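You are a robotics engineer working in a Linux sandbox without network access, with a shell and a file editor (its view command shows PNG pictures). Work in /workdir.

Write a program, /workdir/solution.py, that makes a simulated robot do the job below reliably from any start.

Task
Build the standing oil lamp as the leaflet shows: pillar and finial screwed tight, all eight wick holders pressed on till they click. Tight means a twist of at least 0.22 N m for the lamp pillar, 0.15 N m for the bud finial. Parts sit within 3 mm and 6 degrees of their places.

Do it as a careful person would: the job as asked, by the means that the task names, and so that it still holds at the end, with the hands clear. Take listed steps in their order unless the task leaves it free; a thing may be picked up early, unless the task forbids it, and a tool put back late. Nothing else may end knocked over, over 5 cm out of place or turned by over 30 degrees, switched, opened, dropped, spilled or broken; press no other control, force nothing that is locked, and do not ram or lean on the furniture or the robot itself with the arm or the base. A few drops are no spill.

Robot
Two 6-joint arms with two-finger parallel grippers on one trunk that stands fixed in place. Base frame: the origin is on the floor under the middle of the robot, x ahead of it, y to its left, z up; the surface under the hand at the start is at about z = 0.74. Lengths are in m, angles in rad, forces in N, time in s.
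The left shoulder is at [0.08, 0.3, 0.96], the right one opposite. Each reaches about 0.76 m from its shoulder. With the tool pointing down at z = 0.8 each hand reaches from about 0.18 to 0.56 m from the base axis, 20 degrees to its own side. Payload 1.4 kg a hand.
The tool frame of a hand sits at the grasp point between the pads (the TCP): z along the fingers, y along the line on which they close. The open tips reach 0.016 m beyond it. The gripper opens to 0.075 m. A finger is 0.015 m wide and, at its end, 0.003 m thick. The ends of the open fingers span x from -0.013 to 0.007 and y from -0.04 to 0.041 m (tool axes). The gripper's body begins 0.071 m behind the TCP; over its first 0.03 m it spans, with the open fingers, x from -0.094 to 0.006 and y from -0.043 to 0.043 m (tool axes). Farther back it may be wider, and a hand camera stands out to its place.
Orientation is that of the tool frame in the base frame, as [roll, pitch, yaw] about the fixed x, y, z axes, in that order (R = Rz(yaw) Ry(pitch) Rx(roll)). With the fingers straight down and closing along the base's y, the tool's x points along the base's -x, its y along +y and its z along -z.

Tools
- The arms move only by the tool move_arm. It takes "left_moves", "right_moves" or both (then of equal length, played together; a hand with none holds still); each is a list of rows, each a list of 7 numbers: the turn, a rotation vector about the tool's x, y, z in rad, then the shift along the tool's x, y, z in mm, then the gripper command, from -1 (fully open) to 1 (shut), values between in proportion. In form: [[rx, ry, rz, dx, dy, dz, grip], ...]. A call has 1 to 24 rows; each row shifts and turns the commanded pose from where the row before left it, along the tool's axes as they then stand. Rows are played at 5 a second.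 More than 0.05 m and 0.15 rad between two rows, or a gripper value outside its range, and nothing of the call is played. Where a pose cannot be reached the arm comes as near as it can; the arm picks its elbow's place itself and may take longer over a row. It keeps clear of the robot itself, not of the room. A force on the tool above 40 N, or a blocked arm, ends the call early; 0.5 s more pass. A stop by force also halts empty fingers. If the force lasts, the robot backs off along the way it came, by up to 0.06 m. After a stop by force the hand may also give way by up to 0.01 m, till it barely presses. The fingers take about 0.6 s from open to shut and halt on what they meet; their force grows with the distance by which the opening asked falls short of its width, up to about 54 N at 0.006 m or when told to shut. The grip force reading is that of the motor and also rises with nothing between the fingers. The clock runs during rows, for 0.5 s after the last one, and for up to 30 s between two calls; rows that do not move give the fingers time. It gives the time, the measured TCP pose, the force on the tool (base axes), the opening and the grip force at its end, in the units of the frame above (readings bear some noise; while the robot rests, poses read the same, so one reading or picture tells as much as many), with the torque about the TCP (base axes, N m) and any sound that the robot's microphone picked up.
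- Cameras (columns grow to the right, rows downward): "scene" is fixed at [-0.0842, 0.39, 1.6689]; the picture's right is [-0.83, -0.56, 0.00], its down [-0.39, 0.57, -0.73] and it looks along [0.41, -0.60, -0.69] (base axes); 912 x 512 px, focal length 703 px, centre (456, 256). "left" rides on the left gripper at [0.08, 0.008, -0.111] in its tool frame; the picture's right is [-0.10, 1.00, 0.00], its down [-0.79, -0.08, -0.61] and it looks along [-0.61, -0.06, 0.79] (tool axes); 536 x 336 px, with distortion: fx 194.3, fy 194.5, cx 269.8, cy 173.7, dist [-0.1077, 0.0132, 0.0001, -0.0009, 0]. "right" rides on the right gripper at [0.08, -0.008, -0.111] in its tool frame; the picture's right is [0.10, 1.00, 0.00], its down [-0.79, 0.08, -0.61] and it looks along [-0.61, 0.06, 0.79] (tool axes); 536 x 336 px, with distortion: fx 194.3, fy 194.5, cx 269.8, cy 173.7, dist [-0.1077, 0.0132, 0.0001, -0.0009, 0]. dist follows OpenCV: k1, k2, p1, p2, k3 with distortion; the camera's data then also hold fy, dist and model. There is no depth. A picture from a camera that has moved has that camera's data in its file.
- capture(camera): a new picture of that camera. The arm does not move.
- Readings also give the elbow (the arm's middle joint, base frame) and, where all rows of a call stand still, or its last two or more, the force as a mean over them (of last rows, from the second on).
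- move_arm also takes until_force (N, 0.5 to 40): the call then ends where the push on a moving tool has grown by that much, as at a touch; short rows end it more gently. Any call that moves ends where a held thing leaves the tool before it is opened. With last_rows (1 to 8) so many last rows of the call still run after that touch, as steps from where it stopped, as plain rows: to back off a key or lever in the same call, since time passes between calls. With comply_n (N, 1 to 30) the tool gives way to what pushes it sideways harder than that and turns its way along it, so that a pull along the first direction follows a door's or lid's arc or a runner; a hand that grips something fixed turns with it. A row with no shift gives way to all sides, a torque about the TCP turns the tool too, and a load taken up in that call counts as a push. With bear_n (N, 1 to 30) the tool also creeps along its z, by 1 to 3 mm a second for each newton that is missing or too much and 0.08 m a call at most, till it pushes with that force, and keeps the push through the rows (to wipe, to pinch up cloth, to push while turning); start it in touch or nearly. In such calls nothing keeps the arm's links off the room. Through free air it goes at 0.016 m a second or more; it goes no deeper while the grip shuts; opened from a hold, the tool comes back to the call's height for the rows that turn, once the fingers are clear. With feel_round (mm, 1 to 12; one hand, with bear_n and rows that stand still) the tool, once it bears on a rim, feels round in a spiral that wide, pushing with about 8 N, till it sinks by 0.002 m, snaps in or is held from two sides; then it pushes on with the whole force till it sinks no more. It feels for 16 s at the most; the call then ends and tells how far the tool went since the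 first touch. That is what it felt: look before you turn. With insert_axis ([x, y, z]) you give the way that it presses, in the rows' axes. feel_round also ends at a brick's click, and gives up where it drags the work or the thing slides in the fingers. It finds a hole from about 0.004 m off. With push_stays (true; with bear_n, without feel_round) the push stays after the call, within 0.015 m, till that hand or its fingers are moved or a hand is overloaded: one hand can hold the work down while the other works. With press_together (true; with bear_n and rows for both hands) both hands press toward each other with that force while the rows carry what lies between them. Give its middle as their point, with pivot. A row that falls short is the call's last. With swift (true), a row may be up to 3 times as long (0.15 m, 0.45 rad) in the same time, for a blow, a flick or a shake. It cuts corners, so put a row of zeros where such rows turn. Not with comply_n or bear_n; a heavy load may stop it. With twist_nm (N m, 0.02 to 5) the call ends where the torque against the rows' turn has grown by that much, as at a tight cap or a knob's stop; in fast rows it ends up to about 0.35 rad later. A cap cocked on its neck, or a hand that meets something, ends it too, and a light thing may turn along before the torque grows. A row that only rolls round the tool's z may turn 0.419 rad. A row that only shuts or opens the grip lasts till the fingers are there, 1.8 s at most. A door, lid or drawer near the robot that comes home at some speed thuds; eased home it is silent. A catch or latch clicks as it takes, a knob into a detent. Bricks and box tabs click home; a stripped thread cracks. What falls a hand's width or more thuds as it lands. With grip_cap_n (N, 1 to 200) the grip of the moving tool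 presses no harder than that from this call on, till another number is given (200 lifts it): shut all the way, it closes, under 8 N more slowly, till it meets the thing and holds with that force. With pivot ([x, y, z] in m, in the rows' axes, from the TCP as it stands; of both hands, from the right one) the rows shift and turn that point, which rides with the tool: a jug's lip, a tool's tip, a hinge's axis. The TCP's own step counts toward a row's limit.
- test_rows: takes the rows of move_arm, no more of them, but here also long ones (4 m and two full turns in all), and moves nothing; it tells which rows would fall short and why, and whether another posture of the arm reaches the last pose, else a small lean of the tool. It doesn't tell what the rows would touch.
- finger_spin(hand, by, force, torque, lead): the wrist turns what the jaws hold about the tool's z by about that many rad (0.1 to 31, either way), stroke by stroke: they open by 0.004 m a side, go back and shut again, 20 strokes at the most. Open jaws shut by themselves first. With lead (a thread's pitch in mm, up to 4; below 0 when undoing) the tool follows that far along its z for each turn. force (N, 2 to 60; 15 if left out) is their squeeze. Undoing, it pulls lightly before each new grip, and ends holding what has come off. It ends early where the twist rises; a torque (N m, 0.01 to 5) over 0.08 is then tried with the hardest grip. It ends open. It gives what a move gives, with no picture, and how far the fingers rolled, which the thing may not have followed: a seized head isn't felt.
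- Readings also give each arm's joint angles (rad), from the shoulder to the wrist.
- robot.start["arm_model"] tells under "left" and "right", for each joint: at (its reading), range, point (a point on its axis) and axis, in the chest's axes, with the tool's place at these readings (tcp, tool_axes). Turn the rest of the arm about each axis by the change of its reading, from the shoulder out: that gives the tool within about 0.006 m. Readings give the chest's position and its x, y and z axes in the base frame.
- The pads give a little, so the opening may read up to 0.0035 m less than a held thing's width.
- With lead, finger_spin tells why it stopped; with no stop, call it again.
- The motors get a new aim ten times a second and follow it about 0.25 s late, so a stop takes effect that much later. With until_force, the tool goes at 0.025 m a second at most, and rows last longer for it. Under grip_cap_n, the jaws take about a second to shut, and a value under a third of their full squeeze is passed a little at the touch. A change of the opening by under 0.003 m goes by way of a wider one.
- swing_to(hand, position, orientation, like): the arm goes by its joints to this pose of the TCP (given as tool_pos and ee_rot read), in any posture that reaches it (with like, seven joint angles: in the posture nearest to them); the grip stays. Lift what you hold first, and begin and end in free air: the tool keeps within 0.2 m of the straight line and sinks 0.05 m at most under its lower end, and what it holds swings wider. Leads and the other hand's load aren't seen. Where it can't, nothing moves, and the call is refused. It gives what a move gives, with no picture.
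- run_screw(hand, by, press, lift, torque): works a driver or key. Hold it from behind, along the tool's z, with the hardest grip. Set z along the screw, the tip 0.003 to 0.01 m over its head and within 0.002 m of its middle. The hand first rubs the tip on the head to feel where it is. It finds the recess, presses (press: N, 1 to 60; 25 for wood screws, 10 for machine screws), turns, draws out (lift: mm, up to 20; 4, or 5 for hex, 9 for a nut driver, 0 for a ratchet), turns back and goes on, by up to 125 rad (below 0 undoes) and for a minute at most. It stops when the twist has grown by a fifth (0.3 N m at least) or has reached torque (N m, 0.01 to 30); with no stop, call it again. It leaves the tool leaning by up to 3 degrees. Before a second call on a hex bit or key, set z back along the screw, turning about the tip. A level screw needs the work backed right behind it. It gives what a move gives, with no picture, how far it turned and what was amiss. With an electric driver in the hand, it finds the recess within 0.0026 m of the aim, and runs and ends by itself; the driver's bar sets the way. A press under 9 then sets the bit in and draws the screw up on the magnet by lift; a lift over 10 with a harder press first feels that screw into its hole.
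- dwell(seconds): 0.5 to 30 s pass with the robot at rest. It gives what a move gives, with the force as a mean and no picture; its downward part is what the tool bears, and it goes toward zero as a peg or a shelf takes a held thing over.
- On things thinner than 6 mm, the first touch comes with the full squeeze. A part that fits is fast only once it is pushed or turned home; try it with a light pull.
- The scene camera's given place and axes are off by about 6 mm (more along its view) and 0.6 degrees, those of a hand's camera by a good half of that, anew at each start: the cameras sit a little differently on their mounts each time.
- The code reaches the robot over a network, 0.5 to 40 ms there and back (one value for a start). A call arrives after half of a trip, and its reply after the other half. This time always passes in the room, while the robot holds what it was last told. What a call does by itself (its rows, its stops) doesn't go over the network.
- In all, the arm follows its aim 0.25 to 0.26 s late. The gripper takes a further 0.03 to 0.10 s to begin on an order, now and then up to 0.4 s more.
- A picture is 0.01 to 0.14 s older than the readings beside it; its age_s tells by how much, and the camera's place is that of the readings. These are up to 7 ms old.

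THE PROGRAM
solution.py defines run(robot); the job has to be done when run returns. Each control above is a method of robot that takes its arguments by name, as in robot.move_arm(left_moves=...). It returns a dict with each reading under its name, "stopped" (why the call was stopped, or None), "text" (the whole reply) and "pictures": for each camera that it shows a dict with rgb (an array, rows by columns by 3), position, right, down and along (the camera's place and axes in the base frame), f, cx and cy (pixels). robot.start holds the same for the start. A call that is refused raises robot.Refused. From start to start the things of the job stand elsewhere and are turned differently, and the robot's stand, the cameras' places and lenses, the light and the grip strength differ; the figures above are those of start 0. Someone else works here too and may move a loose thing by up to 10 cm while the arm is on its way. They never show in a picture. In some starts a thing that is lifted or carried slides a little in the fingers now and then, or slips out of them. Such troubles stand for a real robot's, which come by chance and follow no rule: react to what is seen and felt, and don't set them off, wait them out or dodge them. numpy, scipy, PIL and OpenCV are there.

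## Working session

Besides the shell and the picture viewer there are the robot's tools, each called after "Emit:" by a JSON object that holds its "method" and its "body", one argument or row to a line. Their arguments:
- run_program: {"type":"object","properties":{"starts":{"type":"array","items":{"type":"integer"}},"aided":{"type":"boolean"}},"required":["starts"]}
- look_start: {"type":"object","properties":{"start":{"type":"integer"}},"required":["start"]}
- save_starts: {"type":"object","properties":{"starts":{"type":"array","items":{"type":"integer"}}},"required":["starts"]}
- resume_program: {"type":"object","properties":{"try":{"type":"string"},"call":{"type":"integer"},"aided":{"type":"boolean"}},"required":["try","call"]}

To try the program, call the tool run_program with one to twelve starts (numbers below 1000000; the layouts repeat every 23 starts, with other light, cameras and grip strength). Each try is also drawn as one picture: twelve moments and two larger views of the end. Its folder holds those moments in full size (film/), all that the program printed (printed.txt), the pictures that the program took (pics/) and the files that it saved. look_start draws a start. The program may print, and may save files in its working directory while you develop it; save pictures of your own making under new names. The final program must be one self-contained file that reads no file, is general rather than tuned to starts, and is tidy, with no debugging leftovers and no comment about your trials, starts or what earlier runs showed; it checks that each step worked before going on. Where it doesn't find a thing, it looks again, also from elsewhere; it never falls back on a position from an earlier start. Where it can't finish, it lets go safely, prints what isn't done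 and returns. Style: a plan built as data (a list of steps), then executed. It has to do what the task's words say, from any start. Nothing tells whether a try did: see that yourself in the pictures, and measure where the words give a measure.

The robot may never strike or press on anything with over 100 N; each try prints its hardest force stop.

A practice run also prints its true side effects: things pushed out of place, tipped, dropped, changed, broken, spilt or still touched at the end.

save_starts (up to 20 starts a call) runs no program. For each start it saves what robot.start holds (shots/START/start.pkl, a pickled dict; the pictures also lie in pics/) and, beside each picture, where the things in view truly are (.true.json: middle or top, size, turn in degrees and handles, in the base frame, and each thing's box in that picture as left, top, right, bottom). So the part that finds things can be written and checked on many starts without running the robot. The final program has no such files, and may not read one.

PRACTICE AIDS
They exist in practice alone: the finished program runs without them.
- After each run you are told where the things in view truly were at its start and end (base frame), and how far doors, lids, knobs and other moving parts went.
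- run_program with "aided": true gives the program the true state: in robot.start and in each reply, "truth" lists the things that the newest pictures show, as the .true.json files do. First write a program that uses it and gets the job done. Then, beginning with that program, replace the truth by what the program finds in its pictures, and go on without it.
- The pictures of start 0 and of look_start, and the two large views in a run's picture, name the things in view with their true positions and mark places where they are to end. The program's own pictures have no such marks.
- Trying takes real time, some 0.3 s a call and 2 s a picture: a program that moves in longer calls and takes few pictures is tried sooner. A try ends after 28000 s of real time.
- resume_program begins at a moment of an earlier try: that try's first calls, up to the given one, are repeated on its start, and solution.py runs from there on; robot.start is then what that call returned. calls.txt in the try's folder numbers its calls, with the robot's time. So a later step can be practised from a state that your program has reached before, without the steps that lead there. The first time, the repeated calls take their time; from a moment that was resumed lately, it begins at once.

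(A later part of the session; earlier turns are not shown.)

```bash
cd /workdir; cat src/a_base.py
```

```text
import cv2
import numpy as np
from scipy import ndimage
from scipy.spatial.transform import Rotation

MM = 1e-3
DEG = np.pi / 180
TABLE_Z = 0.74
UP = np.array([0.0, 0.0, 1.0])


# ---------------------------------------------------------------- geometry

def rot(vector):
    return cv2.Rodrigues(np.asarray(vector, float))[0]


def rotvec(matrix):
    return Rotation.from_matrix(matrix[:3, :3]).as_rotvec()


def pose(position=(0, 0, 0), axes=np.eye(3)):
    result = np.eye(4)
    result[:3, :3], result[:3, 3] = axes, position
    return result


def pose_from_axes(position, x, y, z):
    u, _, v = np.linalg.svd(np.array([x, y, z], float).T)
    return pose(position, u @ v)


def inverse(frame):
    return pose(-frame[:3, :3].T @ frame[:3, 3], frame[:3, :3].T)


def apply(frame, points):
    return np.asarray(points) @ frame[:3, :3].T + frame[:3, 3]


def shifted(frame, shift):
    return pose(frame[:3, 3] + shift, frame[:3, :3])


def raised(frame, height):
    return shifted(frame, UP * height)


def turn_about(point, vector):
    """The motion that turns space about a line through a point."""
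    axes = rot(vector)
    return pose(point - axes @ point, axes)


def between(a, b, share):
    axes = a[:3, :3] @ rot(share * rotvec(inverse(a) @ b))
    return pose(a[:3, 3] + share * (b[:3, 3] - a[:3, 3]), axes)


def unit(vectors):
    return vectors / (np.linalg.norm(vectors, axis=-1, keepdims=True) + 1e-12)


def length(vectors):
    return np.linalg.norm(vectors, axis=-1)


def wrap(angle, period=2 * np.pi):
    return (angle + period / 2) % period - period / 2


def heading(vector):
    return np.arctan2(vector[1], vector[0])


def along(angle):
    return np.array([np.cos(angle), np.sin(angle), 0.0])


def tool_axes(yaw, tilt=0.0, roll=0.0):
    """Fingers down with the gripper's body toward yaw, leaning toward yaw by tilt, rolled about the fingers."""
    return rot([0, 0, yaw]) @ rot([0, -tilt, 0]) @ np.diag([-1.0, 1.0, -1.0]) @ rot([0, 0, roll])


# ---------------------------------------------------------------- the arm as it really stands

class ArmModel:
    """Kinematics of one arm, and the errors between its readings and its true pose."""

    MOVING = [0, 1, 3, 4, 5, 6]
    UPPER, FORE, WRIST, CRANK, ELBOW_BEND = 0.264, 0.2522, 0.074, 0.02, 0.2402
    HAND = np.array([0.044, 0.0, 0.1663])
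    # joint zeros (6), camera turn (3), camera shift (3), sag per N m (joints 2 to 5), play (joints 4 and 5),
    # the base's lean (2) and shift (3)
    PRIOR = np.r_[np.zeros(12), np.array([0.05, 0.09, 0.25, 0.5, 0.1, 0.08]) * DEG, np.zeros(5)]
    SPREAD = np.r_[[3 * DEG] * 6, [0.35 * DEG] * 3, [4 * MM] * 3, np.array([0.02, 0.04, 0.15, 0.2, 0.05, 0.05]) * DEG,
                   [0.5 * DEG] * 2, 8 * MM, 8 * MM, 4 * MM]
    JITTER = np.array([0.08, 0.04, 0.05, 0.08, 0.12, 0.12]) * DEG

    def __init__(self, start, side):
        model, chest = start["arm_model"][side], np.array(start["chest position"])
        self.side, self.mirror = side, 1 if side == "right" else -1
        self.at = np.array(model["at"])[self.MOVING]
        self.limits = np.array(model["range"])[self.MOVING]
        self.points = np.array(model["point"])[self.MOVING] + chest
        self.axes = unit(np.array(model["axis"])[self.MOVING])
        self.home = pose_from_axes(model["tcp"] + chest, *model["tool_axes"])
        self.base = np.r_[self.points[0, :2], self.points[1, 2]]
        self.mount = inverse(self.read(start)) @ camera_pose(start["pictures"][side])
        self.errors = self.PRIOR.copy()

    def read(self, reply):
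        axes = Rotation.from_euler("xyz", reply[self.side + "_ee_rot"]).as_matrix()
        return pose(reply[self.side + "_tool_pos"], axes)

    def angles(self, reply):
        return np.array(reply[self.side + "_joint angles"])[self.MOVING]

    def chain(self, q):
        """The tool's pose, and a point and the axis of each joint."""
        frame, points, axes = np.eye(4), [], []
        for point, axis, angle in zip(self.points, self.axes, q - self.at):
            points.append(apply(frame, point))
            axes.append(frame[:3, :3] @ axis)
            frame = frame @ turn_about(point, axis * angle)
        return frame @ self.home, np.array(points), np.array(axes)

    def solve(self, tools):
        """Joint angles for tool poses, and how far they keep from the joints' limits (below 0: out of reach)."""
        tools = np.asarray(tools)
        wrist = tools[..., :3, 3] - tools[..., :3, :3] @ self.HAND - self.base
        bearing = np.arctan2(wrist[..., 1], wrist[..., 0])
        c, s = np.cos(bearing)[..., None], np.sin(bearing)[..., None]
        out = c * tools[..., 0, :3] + s * tools[..., 1, :3]
        side = c * tools[..., 1, :3] - s * tools[..., 0, :3]
        pitch = np.arctan2(out[..., 2], tools[..., 2, 2]) % (2 * np.pi)
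        u = length(wrist[..., :2]) - self.CRANK - self.WRIST * np.sin(pitch)
        v = wrist[..., 2] - self.WRIST * np.cos(pitch)
        stretch = (u * u + v * v - self.UPPER ** 2 - self.FORE ** 2) / (2 * self.UPPER * self.FORE)
        bend = np.arccos(np.clip(stretch, -1, 1))
        shoulder = np.arctan2(u, v) - np.arctan2(self.FORE * np.sin(bend), self.UPPER + self.FORE * np.cos(bend))
        elbow = bend + self.ELBOW_BEND
        q = np.stack([self.mirror * bearing, shoulder, elbow, pitch - shoulder - elbow,
                      np.pi / 2 - self.mirror * np.arcsin(np.clip(side[..., 2], -1, 1)),
                      self.mirror * np.arctan2(side[..., 0], side[..., 1])], -1)
        margin = np.minimum(q - self.limits[:, 0], self.limits[:, 1] - q).min(-1)
        return q, np.minimum(margin, np.where(stretch < 1, bend - 0.05, 0.95 - stretch))

    def error_terms(self, q):
        """How the error figures add up to each joint's error in this posture."""
        tool, points, axes = self.chain(q)
        wrist = apply(tool, -self.HAND)
        masses = [(1.4, (points[1] + points[2]) / 2), (1.0, (points[2] + points[3]) / 2),
                  (0.45, 0.7 * wrist + 0.3 * points[3]), (0.9, wrist + 0.053 * tool[:3, 2])]
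        terms = np.zeros((6, len(self.PRIOR)))
        terms[:, :6] = np.eye(6)
        for j in range(1, 5):
            moment = sum(mass * (centre - points[j]) for mass, centre in masses[j - 1:])
            torque = 9.81 * (axes[j, 1] * moment[0] - axes[j, 0] * moment[1])
            terms[j, 11 + j] = torque
            if j >= 3:
                terms[j, 13 + j] = np.tanh(torque / 0.03)
        return terms

    def stand(self):
        return shifted(turn_about(self.base, np.r_[self.errors[18:20], 0]), self.errors[20:23])

    def correction(self, q, slack=0.0):
        """The motion that takes the pose as read to the true pose."""
        true = self.stand() @ self.chain(q + self.error_terms(q) @ self.errors + slack)[0]
        return true @ inverse(self.chain(q)[0])

    def camera_in_tool(self):
        return self.mount @ pose(self.errors[9:12], rot(self.errors[6:9]))

    def twists(self, q, camera):
        """The camera's twist (turn, then shift at the origin) for each error figure and for each joint."""
        terms = self.error_terms(q)
        _, points, axes = self.chain(q + terms @ self.errors)
        points, axes = apply(self.stand(), points), axes @ self.stand()[:3, :3].T
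        joints = np.vstack([axes.T, np.cross(points, axes).T])
        figures = joints @ terms
        figures[:, 6:9] = np.vstack([camera[:3, :3], np.cross(camera[:3, 3], camera[:3, :3].T).T])
        figures[3:, 9:12] = camera[:3, :3]
        figures[:, 18:20] = np.vstack([np.eye(3), np.cross(self.base, np.eye(3)).T])[:, :2]
        figures[3:, 20:23] = np.eye(3)
        return figures, joints


# ---------------------------------------------------------------- pictures

def camera_pose(picture):
    return pose_from_axes(picture["position"], picture["right"], picture["down"], picture["along"])


def blur(image, sigma):
    return cv2.GaussianBlur(image, (0, 0), sigma)


def sample(image, pixels, outside=0.0):
    """Bilinear values of an image at an array of pixels."""
    flat = np.asarray(pixels, np.float32).reshape(-1, 2)
    padded = np.zeros((len(flat) // 512 + 1, 512, 2), np.float32)
    padded.reshape(-1, 2)[:len(flat)] = flat
    values = cv2.remap(image, padded, None, cv2.INTER_LINEAR, borderValue=(outside,) * 4)
    return values.reshape(-1, *image.shape[2:])[:len(flat)].reshape(np.shape(pixels)[:-1] + image.shape[2:])


class View:
    """A picture with its camera's pose, sorted into table and other things by colour."""

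    def __init__(self, picture, arm=None, reply=None):
        self.rgb = np.asarray(picture["rgb"]).astype(np.float32)
        self.focal = np.array([picture["f"], picture.get("fy", picture["f"])])
        self.centre = np.array([picture["cx"], picture["cy"]], float)
        self.dist = np.array(picture.get("dist", np.zeros(5)), float)
        self.given = self.camera = camera_pose(picture)
        self.arm, self.slack = arm, np.zeros(6)
        if arm:
            self.q, self.gap = arm.angles(reply), reply[arm.side + "_finger_gap"]
            self.place()
        smooth = blur(self.rgb, 0.8) + 6
        red, green, blue = np.moveaxis(np.log(smooth), 2, 0)
        teal = (green - red > 0.15) & (blue - red > 0.1) & (green - blue > -0.12)
        self.teal_level = np.median((blue - red)[teal]) if teal.sum() > 200 else 0.35
        self.table = (blue - red > 0.45 * self.teal_level) & (green - red > 0.12) & (green - blue > -0.12)

    def place(self):
        """Put the camera where the arm's model says that it was."""
        arm = self.arm
        self.tool = arm.correction(self.q, self.slack) @ self.given @ inverse(arm.mount)
        self.camera = self.tool @ arm.camera_in_tool()

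    @property
    def eye(self):
        return self.camera[:3, 3]

    def project(self, points):
        local = (points - self.eye) @ self.camera[:3, :3]
        x, y = np.moveaxis(local[..., :2] / np.maximum(local[..., 2:], 1e-4), -1, 0)
        k1, k2, p1, p2, _ = self.dist
        r2 = np.minimum(x * x + y * y, 6.0)
        scale = 1 + r2 * (k1 + k2 * r2)
        bent = [x * scale + 2 * p1 * x * y + p2 * (r2 + 2 * x * x), y * scale + p1 * (r2 + 2 * y * y) + 2 * p2 * x * y]
        return np.clip(np.stack(bent, -1) * self.focal + self.centre, -9e3, 9e3)

    def inside(self, pixels, border=2):
        rows, columns = self.rgb.shape[:2]
        return np.all((pixels > border) & (pixels < np.array([columns, rows]) - 1 - border), -1)


# ---------------------------------------------------------------- the table's grain as a reference

class TableMap:
    """A mosaic of the table top's grain. Matching pictures by it calibrates the arms and places each picture."""

    CELL, ORIGIN, SHAPE = 1.25 * MM, np.array([-0.05, -1.0]), (800, 1400)
    HALF_PATCH, STRIDE = 18, 24

    def __init__(self):
        self.total = np.zeros(self.SHAPE, np.float32)
        self.weight = np.zeros(self.SHAPE, np.float32)

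    @classmethod
    def points(cls, cells):
        xy = cls.ORIGIN + np.asarray(cells) * cls.CELL
        return np.concatenate([xy, np.full(xy.shape[:-1] + (1,), TABLE_Z)], -1)

    @classmethod
    def grain(cls, view):
        """The view's band-passed table grain seen from straight above, and the weight of each cell."""
        coarse = cls.points(np.moveaxis(np.mgrid[1.5:cls.SHAPE[0]:4, 1.5:cls.SHAPE[1]:4], 0, -1))
        pixels = cv2.resize(view.project(coarse).astype(np.float32), cls.SHAPE[::-1])
        distance = length(coarse - view.eye)
        sharp = np.clip(1.25 - distance ** 1.5 / np.sqrt(view.eye[2] - TABLE_Z) / view.focal[0] / (3.2 * MM), 0, 1)
        clear = cv2.erode(view.table.astype(np.uint8), np.ones((7, 7)), borderValue=0).astype(np.float32)
        weight = (cv2.remap(clear, pixels, None, cv2.INTER_LINEAR) > 0.99) * cv2.resize(
            sharp.astype(np.float32), cls.SHAPE[::-1])
        mask = (weight > 0).astype(np.float32)
        shade = cv2.remap(blur(np.log(view.rgb.sum(2) + 9), 0.5), pixels, None, cv2.INTER_LINEAR) * mask
        fine, broad = (blur(shade, sigma) / (blur(mask, sigma) + 1e-6) for sigma in (1.0, 3.2))
        return np.clip(fine - broad, -0.015, 0.015) * mask, weight

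    @classmethod
    def match(cls, first, second, reach):
        """Table points in the first grain picture, the same in the second, and how sure each pair is."""
        (a, mask_a), (b, mask_b) = [(image, (weight > 0).astype(np.float32)) for image, weight in (first, second)]
        half, steps = cls.HALF_PATCH, int(np.ceil(reach / cls.CELL)) + 1
        edge = half + steps
        cover = cv2.blur(mask_a * mask_b, (2 * half + 1,) * 2)[edge:-edge:cls.STRIDE, edge:-edge:cls.STRIDE]
        found = []
        for i, j in np.argwhere(cover > 0.4) * cls.STRIDE + edge:
            patch = np.s_[i - half:i + half + 1, j - half:j + half + 1]
            window = np.s_[i - edge:i + edge + 1, j - edge:j + edge + 1]
            cross, own, other, area = (cv2.matchTemplate(big, small, cv2.TM_CCORR) for big, small in (
                (b[window], a[patch]), (mask_b[window], a[patch] ** 2),
                (b[window] ** 2, mask_a[patch]), (mask_b[window], mask_a[patch])))
            score = cross / np.sqrt(np.maximum(own * other, 1e-10)) * (area > 0.25 * a[patch].size)
            sure = score * np.sqrt(np.maximum(area, 0) / a[patch].size)
            u, v = np.unravel_index(sure.argmax(), sure.shape)
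            if sure[u, v] < 0.33 or not (0 < u < 2 * steps and 0 < v < 2 * steps):
                continue
            fine = [np.clip((low - high) / (2 * min(low + high - 2 * top, -1e-6)), -1, 1)
                    for low, top, high in (score[u - 1:u + 2, v], score[u, v - 1:v + 2])]
            middle = np.argwhere(mask_a[patch] * mask_b[patch] > 0).mean(0) + (i - half, j - half)
            found.append([*middle, *(middle + (u - steps, v - steps) + fine), sure[u, v]])
        found = np.array(found).reshape(-1, 5)
        return cls.points(found[:, :2]), cls.points(found[:, 2:4]), found[:, 4]

    @staticmethod
    def ground(view, local):
        """Where rays (as points in the camera's frame) meet the table, and how that moves with the camera's twist."""
        rays = local @ view.camera[:3, :3].T
        points = view.eye + rays * ((TABLE_Z - view.eye[2]) / rays[:, 2:])
        slide = np.zeros((len(rays), 2, 3))
        slide[:, 0, 0] = slide[:, 1, 1] = 1
        slide[:, :, 2] = -rays[:, :2] / rays[:, 2:]
        return points[:, :2], np.concatenate([np.cross(points[:, None], slide), slide], 2)

    def calibrate(self, views, reaches=(0.04, 0.025, 0.01, 0.004, 0.003)):
        """Fit the arms' errors so that all views agree on the grain. Returns how many matches agree."""
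        agreeing = 0
        for reach in reaches:
            grains = [self.grain(view) for view in views]
            seen = [weight[::8, ::8] > 0 for _, weight in grains]
            links = []
            for i, view in enumerate(views):
                shared = [np.sum(seen[i] & seen[j]) for j in range(i)]
                for j in set(np.argsort(shared)[-4:]) | set(range(max(i - 2, 0), i)):
                    a, b, sure = self.match(grains[i], grains[j], reach)
                    if len(sure) >= 4:
                        links.append((i, j, apply(inverse(view.camera), a), apply(inverse(views[j].camera), b), sure))
            agreeing = self._adjust(views, links, reach)
        self.total[:], self.weight[:] = 0, 0
        for view in views:
            self.add(self.grain(view))
        return agreeing

    def _adjust(self, views, links, reach):
        arms = list({view.arm.side: view.arm for view in views}.values())
        count = len(ArmModel.PRIOR)
        spread = np.r_[np.tile(ArmModel.SPREAD, len(arms)), np.tile(ArmModel.JITTER, len(views))]
        agreeing = 0
        for scale in np.geomspace(reach / 2, max(reach / 16, 0.5 * MM), 10):
            twists = np.zeros((len(views), 6, len(spread)))
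            for i, view in enumerate(views):
                first, own = count * arms.index(view.arm), count * len(arms) + 6 * i
                twists[i, :, first:first + count], twists[i, :, own:own + 6] = view.arm.twists(view.q, view.camera)
            offset = np.concatenate([arm.errors - arm.PRIOR for arm in arms] + [view.slack for view in views])
            normal, pull, agreeing = np.diag(spread ** -2), offset / spread ** 2, 0
            for i, j, a, b, sure in links:
                (here, move_a), (there, move_b) = self.ground(views[i], a), self.ground(views[j], b)
                miss = length(here - there)
                weight = np.repeat(sure ** 2 / (1 + (miss / scale) ** 2) ** 2 / (1.5 * scale) ** 2, 2)
                move, both = np.concatenate([move_a, -move_b], 2).reshape(-1, 12), np.vstack([twists[i], twists[j]])
                normal += both.T @ ((move.T * weight) @ move) @ both
                pull += both.T @ ((move.T * weight) @ (here - there).ravel())
                agreeing += np.sum(miss < MM)
            step = -np.linalg.solve(normal, pull)
            for k, arm in enumerate(arms):
                arm.errors = arm.errors + step[count * k:count * (k + 1)]
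            for view, change in zip(views, step[count * len(arms):].reshape(-1, 6)):
                view.slack = view.slack + change
                view.place()
        return agreeing

    def add(self, grain):
        self.total += grain[0] * grain[1] ** 2
        self.weight += grain[1] ** 2

    def register(self, view):
        """Correct a hand camera's pose by the mosaic, and add the picture to it. True if they matched."""
        mosaic = (self.total / (self.weight + 1e-6), self.weight)
        a, b, sure = self.match(self.grain(view), mosaic, 5 * MM)
        local, spread, miss = apply(inverse(view.camera), a), 1.5 * ArmModel.JITTER, np.zeros(0)
        for scale in np.geomspace(3 * MM, 0.5 * MM, 8) if len(sure) >= 6 else ():
            here, move = self.ground(view, local)
            miss = length(here - b[:, :2])
            weight = np.repeat(sure ** 2 / (1 + (miss / scale) ** 2) ** 2 / scale ** 2, 2)
            move = move.reshape(-1, 6) @ view.arm.twists(view.q, view.camera)[1]
            view.slack = view.slack - np.linalg.solve(
                (move.T * weight) @ move + np.diag(spread ** -2),
                (move.T * weight) @ (here - b[:, :2]).ravel() + view.slack / spread ** 2)
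            view.place()
        view.matches = int(np.sum(miss < MM))
        if view.matches < 6:
            view.slack = np.zeros(6)
            view.place()
            return False
        self.add(self.grain(view))
        return True
```

```bash
cd /workdir; cat src/b_shapes.py; cat dev/hb.py
```

```text
from a_base import *


# ---------------------------------------------------------------- the lamp's parts

class Shape:
    """A turned part, given by its profile in mm (radius, height), with beaks drawn out of its rim if it has any."""

    def __init__(self, name, profile, beaks=0, beak=None, pins=(0, 0)):
        self.name, self.beaks, self.beak = name, beaks, beak
        self.profile = np.array(profile, float) * MM
        self.height = self.profile[:, 1].max()
        pieces = [np.linspace(a, b, int(length(b - a) / (3 * MM)) + 1, endpoint=False)
                  for a, b in zip(self.profile, self.profile[1:])]
        radii, heights = np.vstack(pieces + [self.profile[-1:]]).T[:, :, None]
        count = 180 if beaks else 96 if radii.max() > 30 * MM else 48
        angles = np.arange(count) * 2 * np.pi / count
        heights = heights + 0 * angles
        if beaks:
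            reach, half_width, rise, power = beak
            point = np.clip(1 - abs(wrap(angles, 2 * np.pi / beaks)) / (half_width * DEG), 0, 1) ** power
            share = np.clip((radii - radii.max()) / (9 * MM) + 1, 0, 1) * point
            radii, heights = radii + share * reach * MM, heights + share * rise * MM
        self.grid = np.stack([radii * np.cos(angles), radii * np.sin(angles), heights], -1)
        self.radius = float(length(self.grid[..., :2]).max())
        low, high = self.grid[:-1], self.grid[1:]
        self.quads = np.stack([low, np.roll(low, -1, 1), np.roll(high, -1, 1), high], 2)
        self.middles = self.quads.mean(2)
        self.normals = unit(np.cross(self.quads[:, :, 2] - self.quads[:, :, 0],
                                     self.quads[:, :, 3] - self.quads[:, :, 1]))
        self.pins = [(pins[0] * along(2 * np.pi * k / beaks) + pins[1] * UP) * MM for k in range(beaks)]

    def outline(self, view, frame):
        """Points of the part (in its own frame) on its outline in a view, and the outward normals in the picture."""
        eye = apply(inverse(frame), view.eye)
        front = np.sum(self.normals * (eye - self.middles), -1) > 0
        k, j = np.nonzero(front[:-1] != front[1:])
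        m, n = np.nonzero(front != np.roll(front, -1, 1))
        ends = np.vstack([self.quads[k, j, 2:], self.quads[m, n, 1:3]])
        hidden = np.vstack([self.middles[k + front[k, j], j], self.middles[m, (n + front[m, n]) % front.shape[1]]])
        pixels = view.project(apply(frame, ends))
        middle, run = pixels.mean(1), pixels[:, 1] - pixels[:, 0]
        normals = unit(run[:, ::-1] * (1, -1))
        normals *= np.sign(np.sum(normals * (middle - view.project(apply(frame, hidden))), 1))[:, None]
        keep = view.inside(middle, 5)
        if keep.any():
            corner = middle[keep].min(0) - 4
            mask = self.paint(view, frame, corner, middle[keep].max(0) + 4 - corner, 2, front)
            keep &= sample(mask, (middle + normals - corner) * 2) < 0.5
        return ends.mean(1)[keep], normals[keep], np.minimum(length(run), 2.0)[keep]

    def paint(self, view, frame, corner, size, zoom=1, front=None):
        """The part's silhouette within a window of the view."""
        if front is None:
            front = np.sum(self.normals * (apply(inverse(frame), view.eye) - self.middles), -1) > 0
        mask = np.zeros(np.ceil(np.asarray(size)[::-1] * zoom).astype(int), np.float32)
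        for quad in np.int32((view.project(apply(frame, self.quads[front])) - corner) * zoom * 16):
            cv2.fillConvexPoly(mask, quad, 1.0, shift=4)
        return mask


def dish_profile(rim, rim_height, hub, height):
    """Only a dish's bright lip counts as its outline: the wall below mirrors the table."""
    return [(0, rim_height - 1.6), (rim - 1, rim_height - 1.5), (rim, rim_height - 0.8), (rim - 0.7, rim_height),
            (rim - 9, 3), (hub, 3), (hub, height), (0, height)]


SHAPES = {shape.name: shape for shape in (
    Shape("foot", [(0, 2), (65.3, 2), (65.3, 7.2), (61.3, 11.6), (56, 14), (42, 21.5), (21.5, 28), (21.5, 32),
                   (3.7, 32), (3.9, 113), (3, 114), (0, 114)]),
    Shape("drip plate", dish_profile(53.4, 12.1, 12, 24)),
    Shape("knop", [(0, 0), (12.8, 0), (12.8, 3), (21.5, 14.7), (21.5, 19), (12.8, 27), (12.6, 30), (0, 30)]),
    Shape("ring", [(0, 0), (14.5, 0), (17.3, 2.7), (17.3, 15), (15, 17.6), (0, 17.6)]),
    Shape("pillar", [(0, 0), (16, 0), (16, 5), (11.8, 9), (11.8, 33), (17.2, 37), (17.2, 40.2), (2.9, 40.2), (3, 127),
                     (2, 128), (0, 128)]),
    Shape("five-beaked dish", dish_profile(63.4, 12.1, 11, 24), 5, (13.6, 10.9, 0.85, 1.05), (45, 3)),
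    Shape("baluster", [(0, 0), (12.4, 0), (12.4, 2), (8.5, 6.4), (15.4, 14.5), (15.4, 17.6), (9.2, 28), (12.4, 30),
                       (12.4, 32), (0, 32)]),
    Shape("three-beaked dish", dish_profile(45.1, 12.4, 11, 22), 3, (14.1, 15.9, 0.9, 1.35), (26, 3)),
    Shape("finial", [(0, 0), (13.4, 0), (13.4, 12.5), (7, 15.5), (12, 21), (12.9, 27), (7.1, 38.4), (1, 48), (0, 48)]),
    Shape("wick holder", [(0, 0), (6.85, 0), (6.85, 16.7), (3.8, 20.2), (1.9, 20.5), (2.8, 24.3), (1.1, 31), (0, 31)]))}


def edge_image(view):
    """Colour channels in which the outlines of brass stand out more than its highlights."""
    if not hasattr(view, "edges"):
        red, green, blue = np.moveaxis(np.sqrt(blur(view.rgb, 0.5) + 4), 2, 0)
        view.edges = np.dstack([red - blue, 1.5 * (green - (red + blue) / 2), 0.2 * (red + green + blue) / 3])
    return view.edges


def find_edges(view, pixels, normals, reach):
    """For outline points, how far out along their normals the edge lies (pixels), and how clear it is."""
    steps = np.arange(-reach - 1, reach + 1.01, 0.5)
    strip = sample(edge_image(view), pixels[:, None] + steps[:, None] * normals[:, None])
    slope = length(strip[:, 2:] - strip[:, :-2])
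    left, peak, right = slope[:, :-2], slope[:, 1:-1], slope[:, 2:]
    score = (peak >= left) * (peak > right) * np.minimum(peak, 0.6) * np.exp(-0.7 * (steps[2:-2] / reach) ** 2)
    rows, best = np.arange(len(pixels)), score.argmax(1)
    left, peak, right = left[rows, best], peak[rows, best], right[rows, best]
    offset = steps[2:-2][best] + 0.25 * (left - right) / np.minimum(left + right - 2 * peak, -1e-6)
    return offset, np.clip((peak - 0.06) / 0.25, 0, 1) * (score[rows, best] > 0)


def fit(shape, frame, views, spread, reaches=(4, 3, 2, 2), carried=False):
    """Refine a part's pose on its outline. spread is the prior's deviation: turn, then shift, in the frame's parent.

    Returns the pose and the share of the outline that was found.
    """
    spread, total, found = np.maximum(spread, 1e-7), np.zeros(6), 0.0
    for reach in reaches:
        normal, pull, hits, count = np.diag(spread ** -2.0), -total / spread ** 2, 0.0, 1e-6
        for view in views:
            parent = view.tool if carried else np.eye(4)
            local, normals, spans = shape.outline(view, parent @ frame)
            if len(local) < 5:
                continue
            points = apply(frame, local)
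            pixels = view.project(apply(parent, points))
            offset, clear = find_edges(view, pixels, normals, reach)
            gain = np.stack([np.sum((view.project(apply(parent, points + 1e-4 * axis)) - pixels) * normals, 1)
                             for axis in np.eye(3)], 1) / 1e-4
            rows = np.c_[np.cross(points - frame[:3, 3], gain), gain]
            weight = spans * clear / (1 + (offset / (0.35 * reach)) ** 2) ** 2
            normal += (rows.T * weight) @ rows
            pull += (rows.T * weight) @ offset
            hits, count = hits + np.sum(spans * clear * (abs(offset) < 1)), count + spans.sum()
        step = np.linalg.solve(normal, pull)
        total, found = total + step, hits / count
        frame = pose(frame[:3, 3] + step[3:], rot(step[:3]) @ frame[:3, :3])
    return frame, found


def search(shape, frame, views, reach, step):
    """The shift over the table that best puts the part's outline between brass and table in all views."""
    shifts = np.c_[np.mgrid[-reach:reach + 1e-9:step, -reach:reach + 1e-9:step].reshape(2, -1).T]
    shifts = np.c_[shifts, np.zeros(len(shifts))]
    score = np.zeros(len(shifts))
    for view in views:
        local, normals, spans = shape.outline(view, frame)
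        if len(local) < 5:
            continue
        keep = np.searchsorted(np.cumsum(spans), np.linspace(0.01, 0.99, 40) * spans.sum())
        pixels = view.project(apply(frame, local[keep]) + shifts[:, None])
        table = blur(view.table.astype(np.float32), 0.8)
        score += np.mean(sample(table, pixels + 2 * normals[keep]) - sample(table, pixels - 1.5 * normals[keep]), 1)
    return shifted(frame, shifts[score.argmax()]), score.max() / len(views)
import sys,pickle,time
sys.path.insert(0,'/workdir/src')
from b_shapes import *
np.set_printoptions(precision=2,suppress=True,linewidth=170)
OUT=open('out.txt','a')
def say(*a): print(*a,file=OUT,flush=True)
def errs(st):
    e=pickle.load(open(f'/workdir/dev/errors{st}.pkl','rb')); e[20]-=.0017; return e
class H:
    def __init__(s,robot,side,errors=None):
        s.r=robot; s.side=side; s.m=ArmModel(robot.start,side); s.cmd=s.m.read(robot.start); s.g=-1; s.last=robot.start; s.log=[]
        if errors is not None: s.m.errors=errors
    def toread(s,M):
        q,_=s.m.solve(M); N=inverse(s.m.correction(q))@M; q,mg=s.m.solve(N); return inverse(s.m.correction(q))@M
    def margin(s,M): return s.m.solve(s.toread(M))[1]
    def true(s): return s.m.correction(s.m.angles(s.last))@s.m.read(s.last)
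    def rows(s,B,step=.04,astep=.14):
        A=s.cmd; n=int(max(1,np.ceil(length(B[:3,3]-A[:3,3])/step),np.ceil(length(rotvec(inverse(A)@B))/astep))); o=[]
        for i in range(n):
            D=inverse(between(A,B,i/n))@between(A,B,(i+1)/n); o.append([float(x) for x in (*rotvec(D),*(D[:3,3]/MM),s.g)])
        s.cmd=B.copy(); return o
    def play(s,rows,**kw):
        while rows:
            s.last=s.r.move_arm(**{s.side+'_moves':rows[:24]},**kw); rows=rows[24:]
            x=[k+': '+str(v) for k,v in s.last.items() if k not in s.r.start and 'mean' not in k and 'allow' not in k and 'so far' not in k]
            if x or s.last['stopped']: say('  !',s.last['stopped'],x)
            if s.last['stopped'] or any('reach' in k for k in x): s.cmd=s.m.read(s.last); break
        return s.last
    def go(s,*Ms,rest=3,step=.04,**kw):
        rows=[]
        for M in Ms: rows+=s.rows(s.toread(M),step)
        return s.play(rows+[[0,0,0,0,0,0,s.g]]*rest,**kw)
    def err(s,M):
        P=s.true(); return np.r_[(P[:3,3]-M[:3,3])/MM,rotvec(P@inverse(M))/DEG]
    def grip(s,g,**kw):
        s.g=g; return s.go(rest=4,**kw)
    def snap(s,tag=None):
        c=s.r.capture(camera=s.side); p=c['pictures'][s.side]; s.truth=c.get('truth')
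        s.log.append(dict(tag=tag,r={k:v for k,v in s.last.items() if k not in('pictures','text','truth','arm_model')},pic=p,truth=c.get('truth'),h=s.side)); return c
    def F(s): return np.array(s.last[s.side+'_wrist_force']),np.array(s.last[s.side+'_wrist_torque'])
    def dither(s,amp=np.array([.5,.5,.6,1.3,1.3,1.3]),seq=(1,1,-.8,-.8,.6,.6,-.45,-.45,.3,.3,-.15,-.15,0)):
        q=s.m.solve(s.cmd)[0]; C=s.cmd.copy(); F0=s.m.chain(q)[0]; rows=[]
        for a in seq: rows+=s.rows(s.m.chain(q+a*amp*DEG)[0]@inverse(F0)@C)
        s.play(rows+[[0,0,0,0,0,0,s.g]]*2)
    def dq(s): return (s.m.solve(s.m.read(s.last))[0]-s.m.solve(s.cmd)[0])/DEG
    def thing(s,name,near=None):
        s.snap(name); T=[t for t in s.truth if name in t['name']]
        if near is not None: T.sort(key=lambda t:length(np.array(t['centre'])-near))
        return T[0] if T else None
```

View /workdir/start0/pics/000_scene.png

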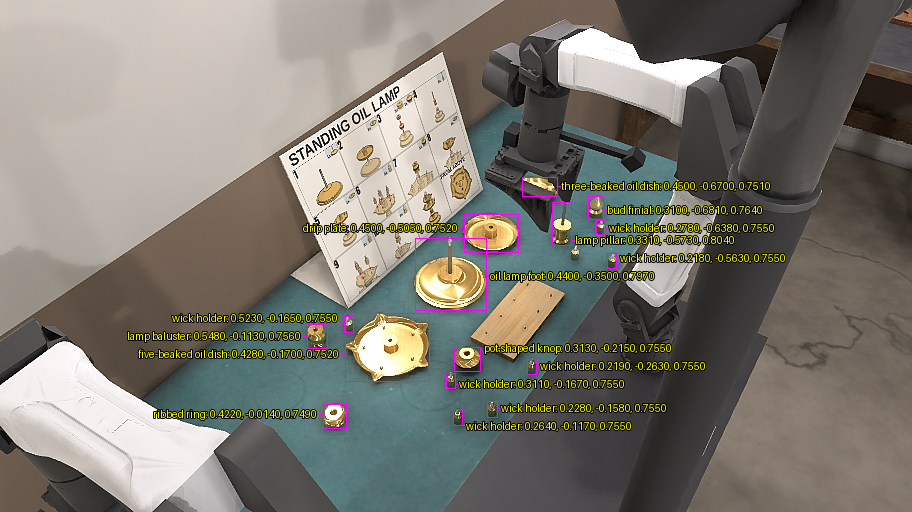

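View /workdir/view/lay.png

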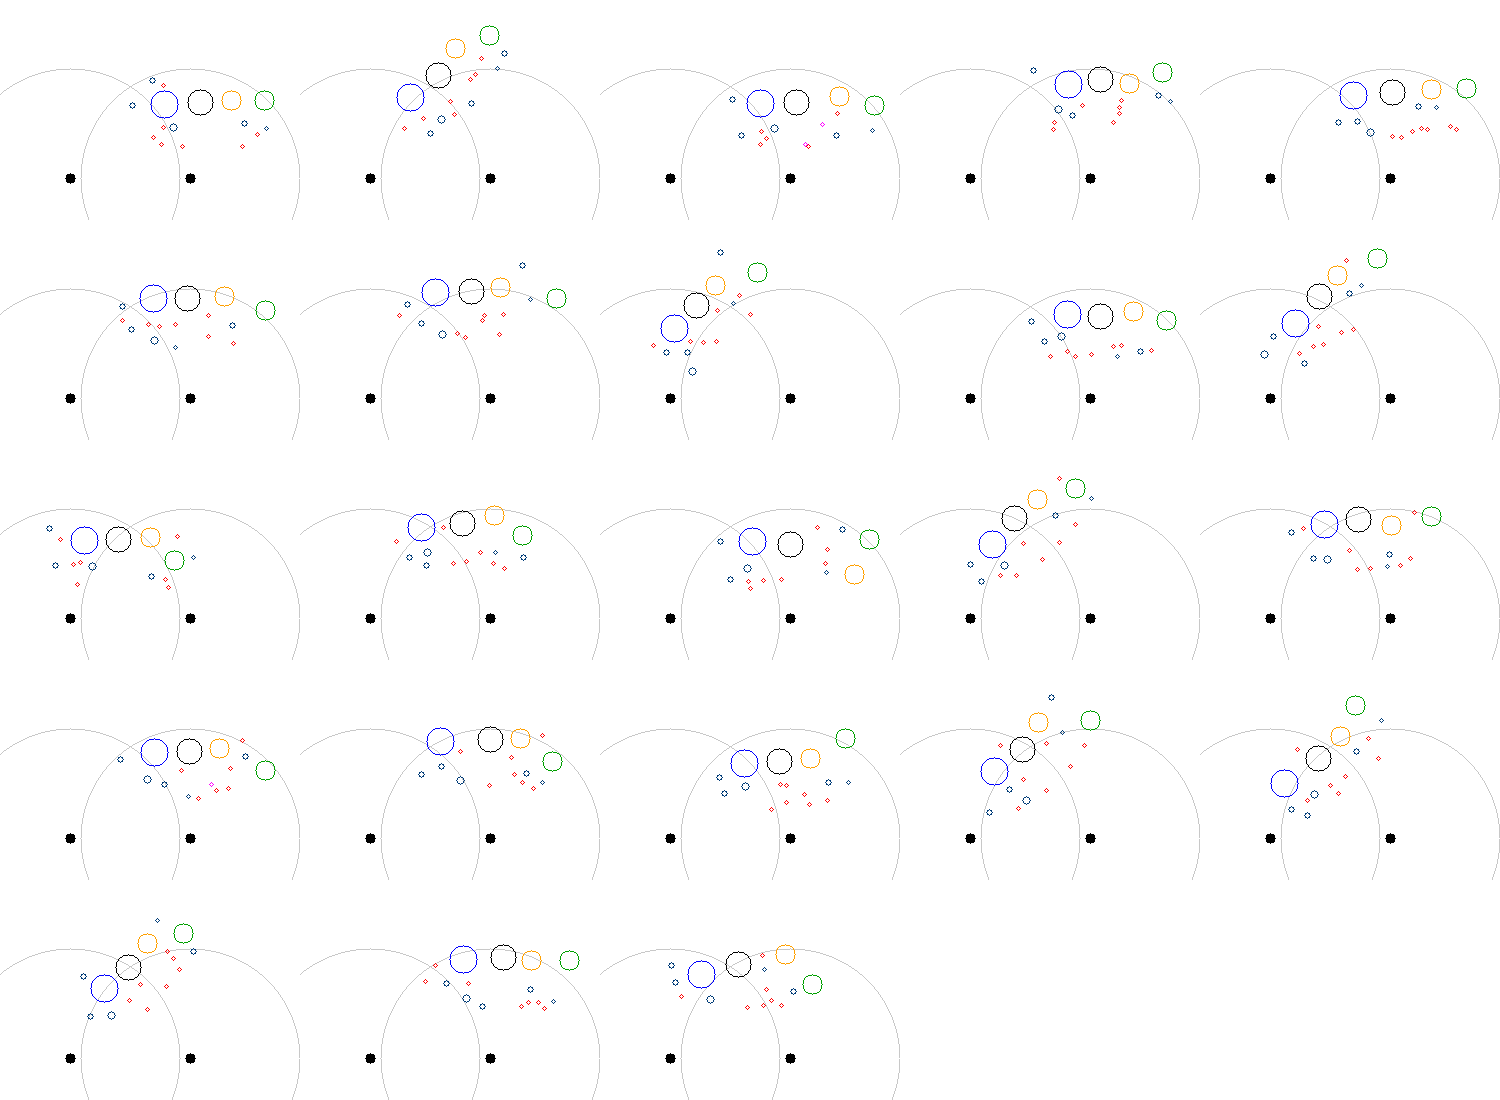

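```bash
cd /workdir; cat dev/tab.py dev/lay.py dev/crop.py; ls shots/0 shots/0/pics; cat shots/0/pics/*scene*.true.json | head -c 2500
```

```text
import json,pickle,numpy as np
def truth(s):
    T={}
    for c in ('scene','right','left'):
        for t in json.load(open(f'shots/{s}/pics/000_{c}.true.json'))['things']:
            T[(t['name'],tuple(t['centre']))]=t
    return list(T.values())
if __name__=='__main__':
  for s in range(23):
    d=pickle.load(open(f'shots/{s}/start.pkl','rb'))
    T=truth(s)
    f=[t for t in T if t['name']=='oil lamp foot'][0]
    dl=[np.hypot(t['centre'][0]-.06,t['centre'][1]-.3) for t in T]; dr=[np.hypot(t['centre'][0]-.06,t['centre'][1]+.3) for t in T]
    print(s,'foot',f['centre'],f['yaw'],'n',len(T),'wicks',sum(t['name']=='wick holder' for t in T),'tilted',[(t['name'][:4],t['tilt']) for t in T if t['tilt']],'footdist L %.2f R %.2f'%(np.hypot(f['centre'][0]-.06,f['centre'][1]-.3),np.hypot(f['centre'][0]-.06,f['centre'][1]+.3)),'maxR %.2f minR %.2f maxL %.2f maxbest %.2f'%(max(dr),min(dr),max(dl),max(np.minimum(dl,dr))), 'cam',np.round(d['pictures']['scene']['position'],2),d['pictures']['scene']['f'], d['chest position'])
  print(set(t['name'] for s in range(23) for t in truth(s)))
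import cv2,numpy as np
from tab import truth
ims=[]
for s in range(24):
    im=np.full((330,300,3),255,np.uint8)
    if s<23:
        P=lambda x,y:(int(170-y*200),int(260-x*280*200/280))
        P=lambda x,y:(int(130-y*200),int(230-x*240*200/240))
        for y in (.3,-.3):
            cv2.circle(im,P(.06,y),5,(0,0,0),-1)
            cv2.circle(im,P(.06,y),int(.55*200),(200,200,200),1)
        for t in truth(s):
            c={'wick':(0,0,255) if not t['tilt'] else (255,0,255),'oil ':(0,0,0),'five':(255,0,0),'thre':(0,160,0),'drip':(0,160,255)}.get(t['name'][:4],(120,60,0))
            cv2.circle(im,P(*t['centre'][:2]),max(2,int(t['size'][0]*100)),c,1)
        cv2.putText(im,str(s),(5,20),0,.6,(0,0,0),1)
    ims.append(im[40:260])
cv2.imwrite('view/lay.png',np.vstack([np.hstack(ims[i:i+5]+[ims[-1]]*(5-len(ims[i:i+5]))) for i in range(0,24,5)]))
import sys,pickle
sys.path.insert(0,'src')
from a_base import *
def views(run,errs,reg=True):
    st,log=pickle.load(open(run+'/log.pkl','rb')); arm=ArmModel(st,'right'); arm.errors=pickle.load(open(errs,'rb'))
    return st,log,[View(l['pic'],arm,l['r']) for l in log]
def virt(v,c,size,n=360):
    # upright virtual pinhole view aimed at c
    z=unit(c-v.eye); x=unit(np.cross(z,UP)); y=np.cross(z,x); g=(np.mgrid[:n,:n]-(n-1)/2)*size/n
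    P=c+g[1][...,None]*x+g[0][...,None]*y
    return cv2.remap(v.rgb,v.project(P).astype(np.float32),None,cv2.INTER_CUBIC).clip(0,255).astype(np.uint8)[...,::-1].copy()
def sheet(ims,cols):
    ims=ims+[ims[0]*0]*(-len(ims)%cols); return np.vstack([np.hstack(ims[i:i+cols]) for i in range(0,len(ims),cols)])
if __name__=='__main__':
    ims=[]
    for s,ids in ((0,range(0,10)),(8,range(0,20))):
        st,log,V=views(f'runs/006_start{s}',f'runs/005_start{s}/errors.pkl')
        for i in ids:
            t=[t for t in st['truth'] if t['name']==log[i]['tag'][0]][0]; c=np.array(log[i]['tag'][1])
            im=virt(V[i],c,max(t['size'])*1.25+.012,300); cv2.putText(im,'%d/%d %.0f el%.0f'%(s,i,length(c-V[i].eye)/MM,np.degrees(np.arcsin(unit(V[i].eye-c)[2]))),(3,14),0,.5,(255,255,255),1); ims.append(im)
    cv2.imwrite('view/a.png',sheet(ims,6))
def load(s):
    st,e,out=pickle.load(open(f'dev/views{s}.pkl','rb')); arm=ArmModel(st,'right'); arm.errors=e; V=[]
    for p,r,sl in out:
        v=View(p,arm,r); v.slack=sl; v.place(); V.append(v)
    return st,V
def visible(v,c):
    u=v.project(np.array(c)); l=apply(inverse(v.tool),c); return v.inside(u,15) and not (u[1]>150 and abs(u[0]-268)>35 and abs(u[0]-268)<140) and not(u[1]>235 and abs(u[0]-268)<140)
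shots/0:
pics
start.pkl

shots/0/pics:
000_left.json
000_left.png
000_left.true.json
000_right.json
000_right.png
000_right.true.json
000_scene.json
000_scene.png
000_scene.true.json
{"time_s": 0.0, "things": [{"name": "oil lamp foot", "centre": [0.44, -0.35, 0.797], "size": [0.13, 0.13, 0.114], "yaw": -81.0, "tilt": 0, "foot_top_z": [0.74, 0.854], "box": [415, 238, 486, 310]}, {"name": "drip plate", "centre": [0.45, -0.505, 0.752], "size": [0.106, 0.106, 0.024], "yaw": -90.0, "tilt": 0, "foot_top_z": [0.74, 0.764], "box": [464, 214, 518, 252]}, {"name": "pot-shaped knop", "centre": [0.313, -0.215, 0.755], "size": [0.043, 0.043, 0.03], "yaw": 178.0, "tilt": 0, "foot_top_z": [0.74, 0.77], "box": [454, 347, 480, 371]}, {"name": "ribbed ring", "centre": [0.422, -0.014, 0.749], "size": [0.035, 0.035, 0.018], "yaw": -72.0, "tilt": 0, "foot_top_z": [0.74, 0.758], "box": [323, 404, 346, 428]}, {"name": "five-beaked oil dish", "centre": [0.428, -0.17, 0.752], "size": [0.145, 0.139, 0.024], "yaw": -90.0, "tilt": 0, "foot_top_z": [0.74, 0.764], "box": [345, 313, 429, 381]}, {"name": "lamp baluster", "centre": [0.548, -0.113, 0.756], "size": [0.032, 0.032, 0.032], "yaw": -40.0, "tilt": 0, "foot_top_z": [0.74, 0.772], "box": [307, 324, 327, 348]}, {"name": "three-beaked oil dish", "centre": [0.45, -0.67, 0.751], "size": [0.101, 0.103, 0.022], "yaw": 86.0, "tilt": 0, "foot_top_z": [0.74, 0.762], "box": [522, 177, 557, 196]}, {"name": "lamp pillar", "centre": [0.331, -0.573, 0.804], "size": [0.034, 0.034, 0.128], "yaw": -10.0, "tilt": 0, "foot_top_z": [0.74, 0.868], "box": [552, 202, 571, 245]}, {"name": "bud finial", "centre": [0.31, -0.681, 0.764], "size": [0.027, 0.027, 0.048], "yaw": 163.0, "tilt": 0, "foot_top_z": [0.74, 0.788], "box": [588, 196, 603, 219]}, {"name": "wick holder",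 "centre": [0.219, -0.263, 0.755], "size": [0.014, 0.014, 0.031], "yaw": -85.0, "tilt": 0, "foot_top_z": [0.74, 0.771], "box": [527, 359, 536, 374]}, {"name": "wick holder", "centre": [0.218, -0.563, 0.755], "size": [0.014, 0.014, 0.031], "yaw": 172.0, "tilt": 0, "foot_top_z": [0.74, 0.771], "box": [607, 253, 616, 268]}, {"name": "wick holder", "centre": [0.228, -0.158, 0.755], "size": [0.014, 0.014, 0.031], "yaw": 114.0, "tilt": 0, "foot_top_z": [0.74, 0.771], "box": [487, 401, 497, 417]}, {"name": "wick holder", "centre": [0.278, -0.638, 0.755], "size": [0.014, 0.014, 0.031], "yaw": 111.0, "tilt": 0, "foot_top_z": [0.74, 0.771], "box": [596, 220, 605, 234]}, {"name": "wick holder", "centre": [0.523, -0.165, 0.755], "size": [0.014, 0.014, 0.031], "yaw": -111.0, "tilt": 0, "foot_top_z": [0.74, 0.771], "box": [344, 316, 353, 332]}, {"name": "wick holder", "centre": [0.
```

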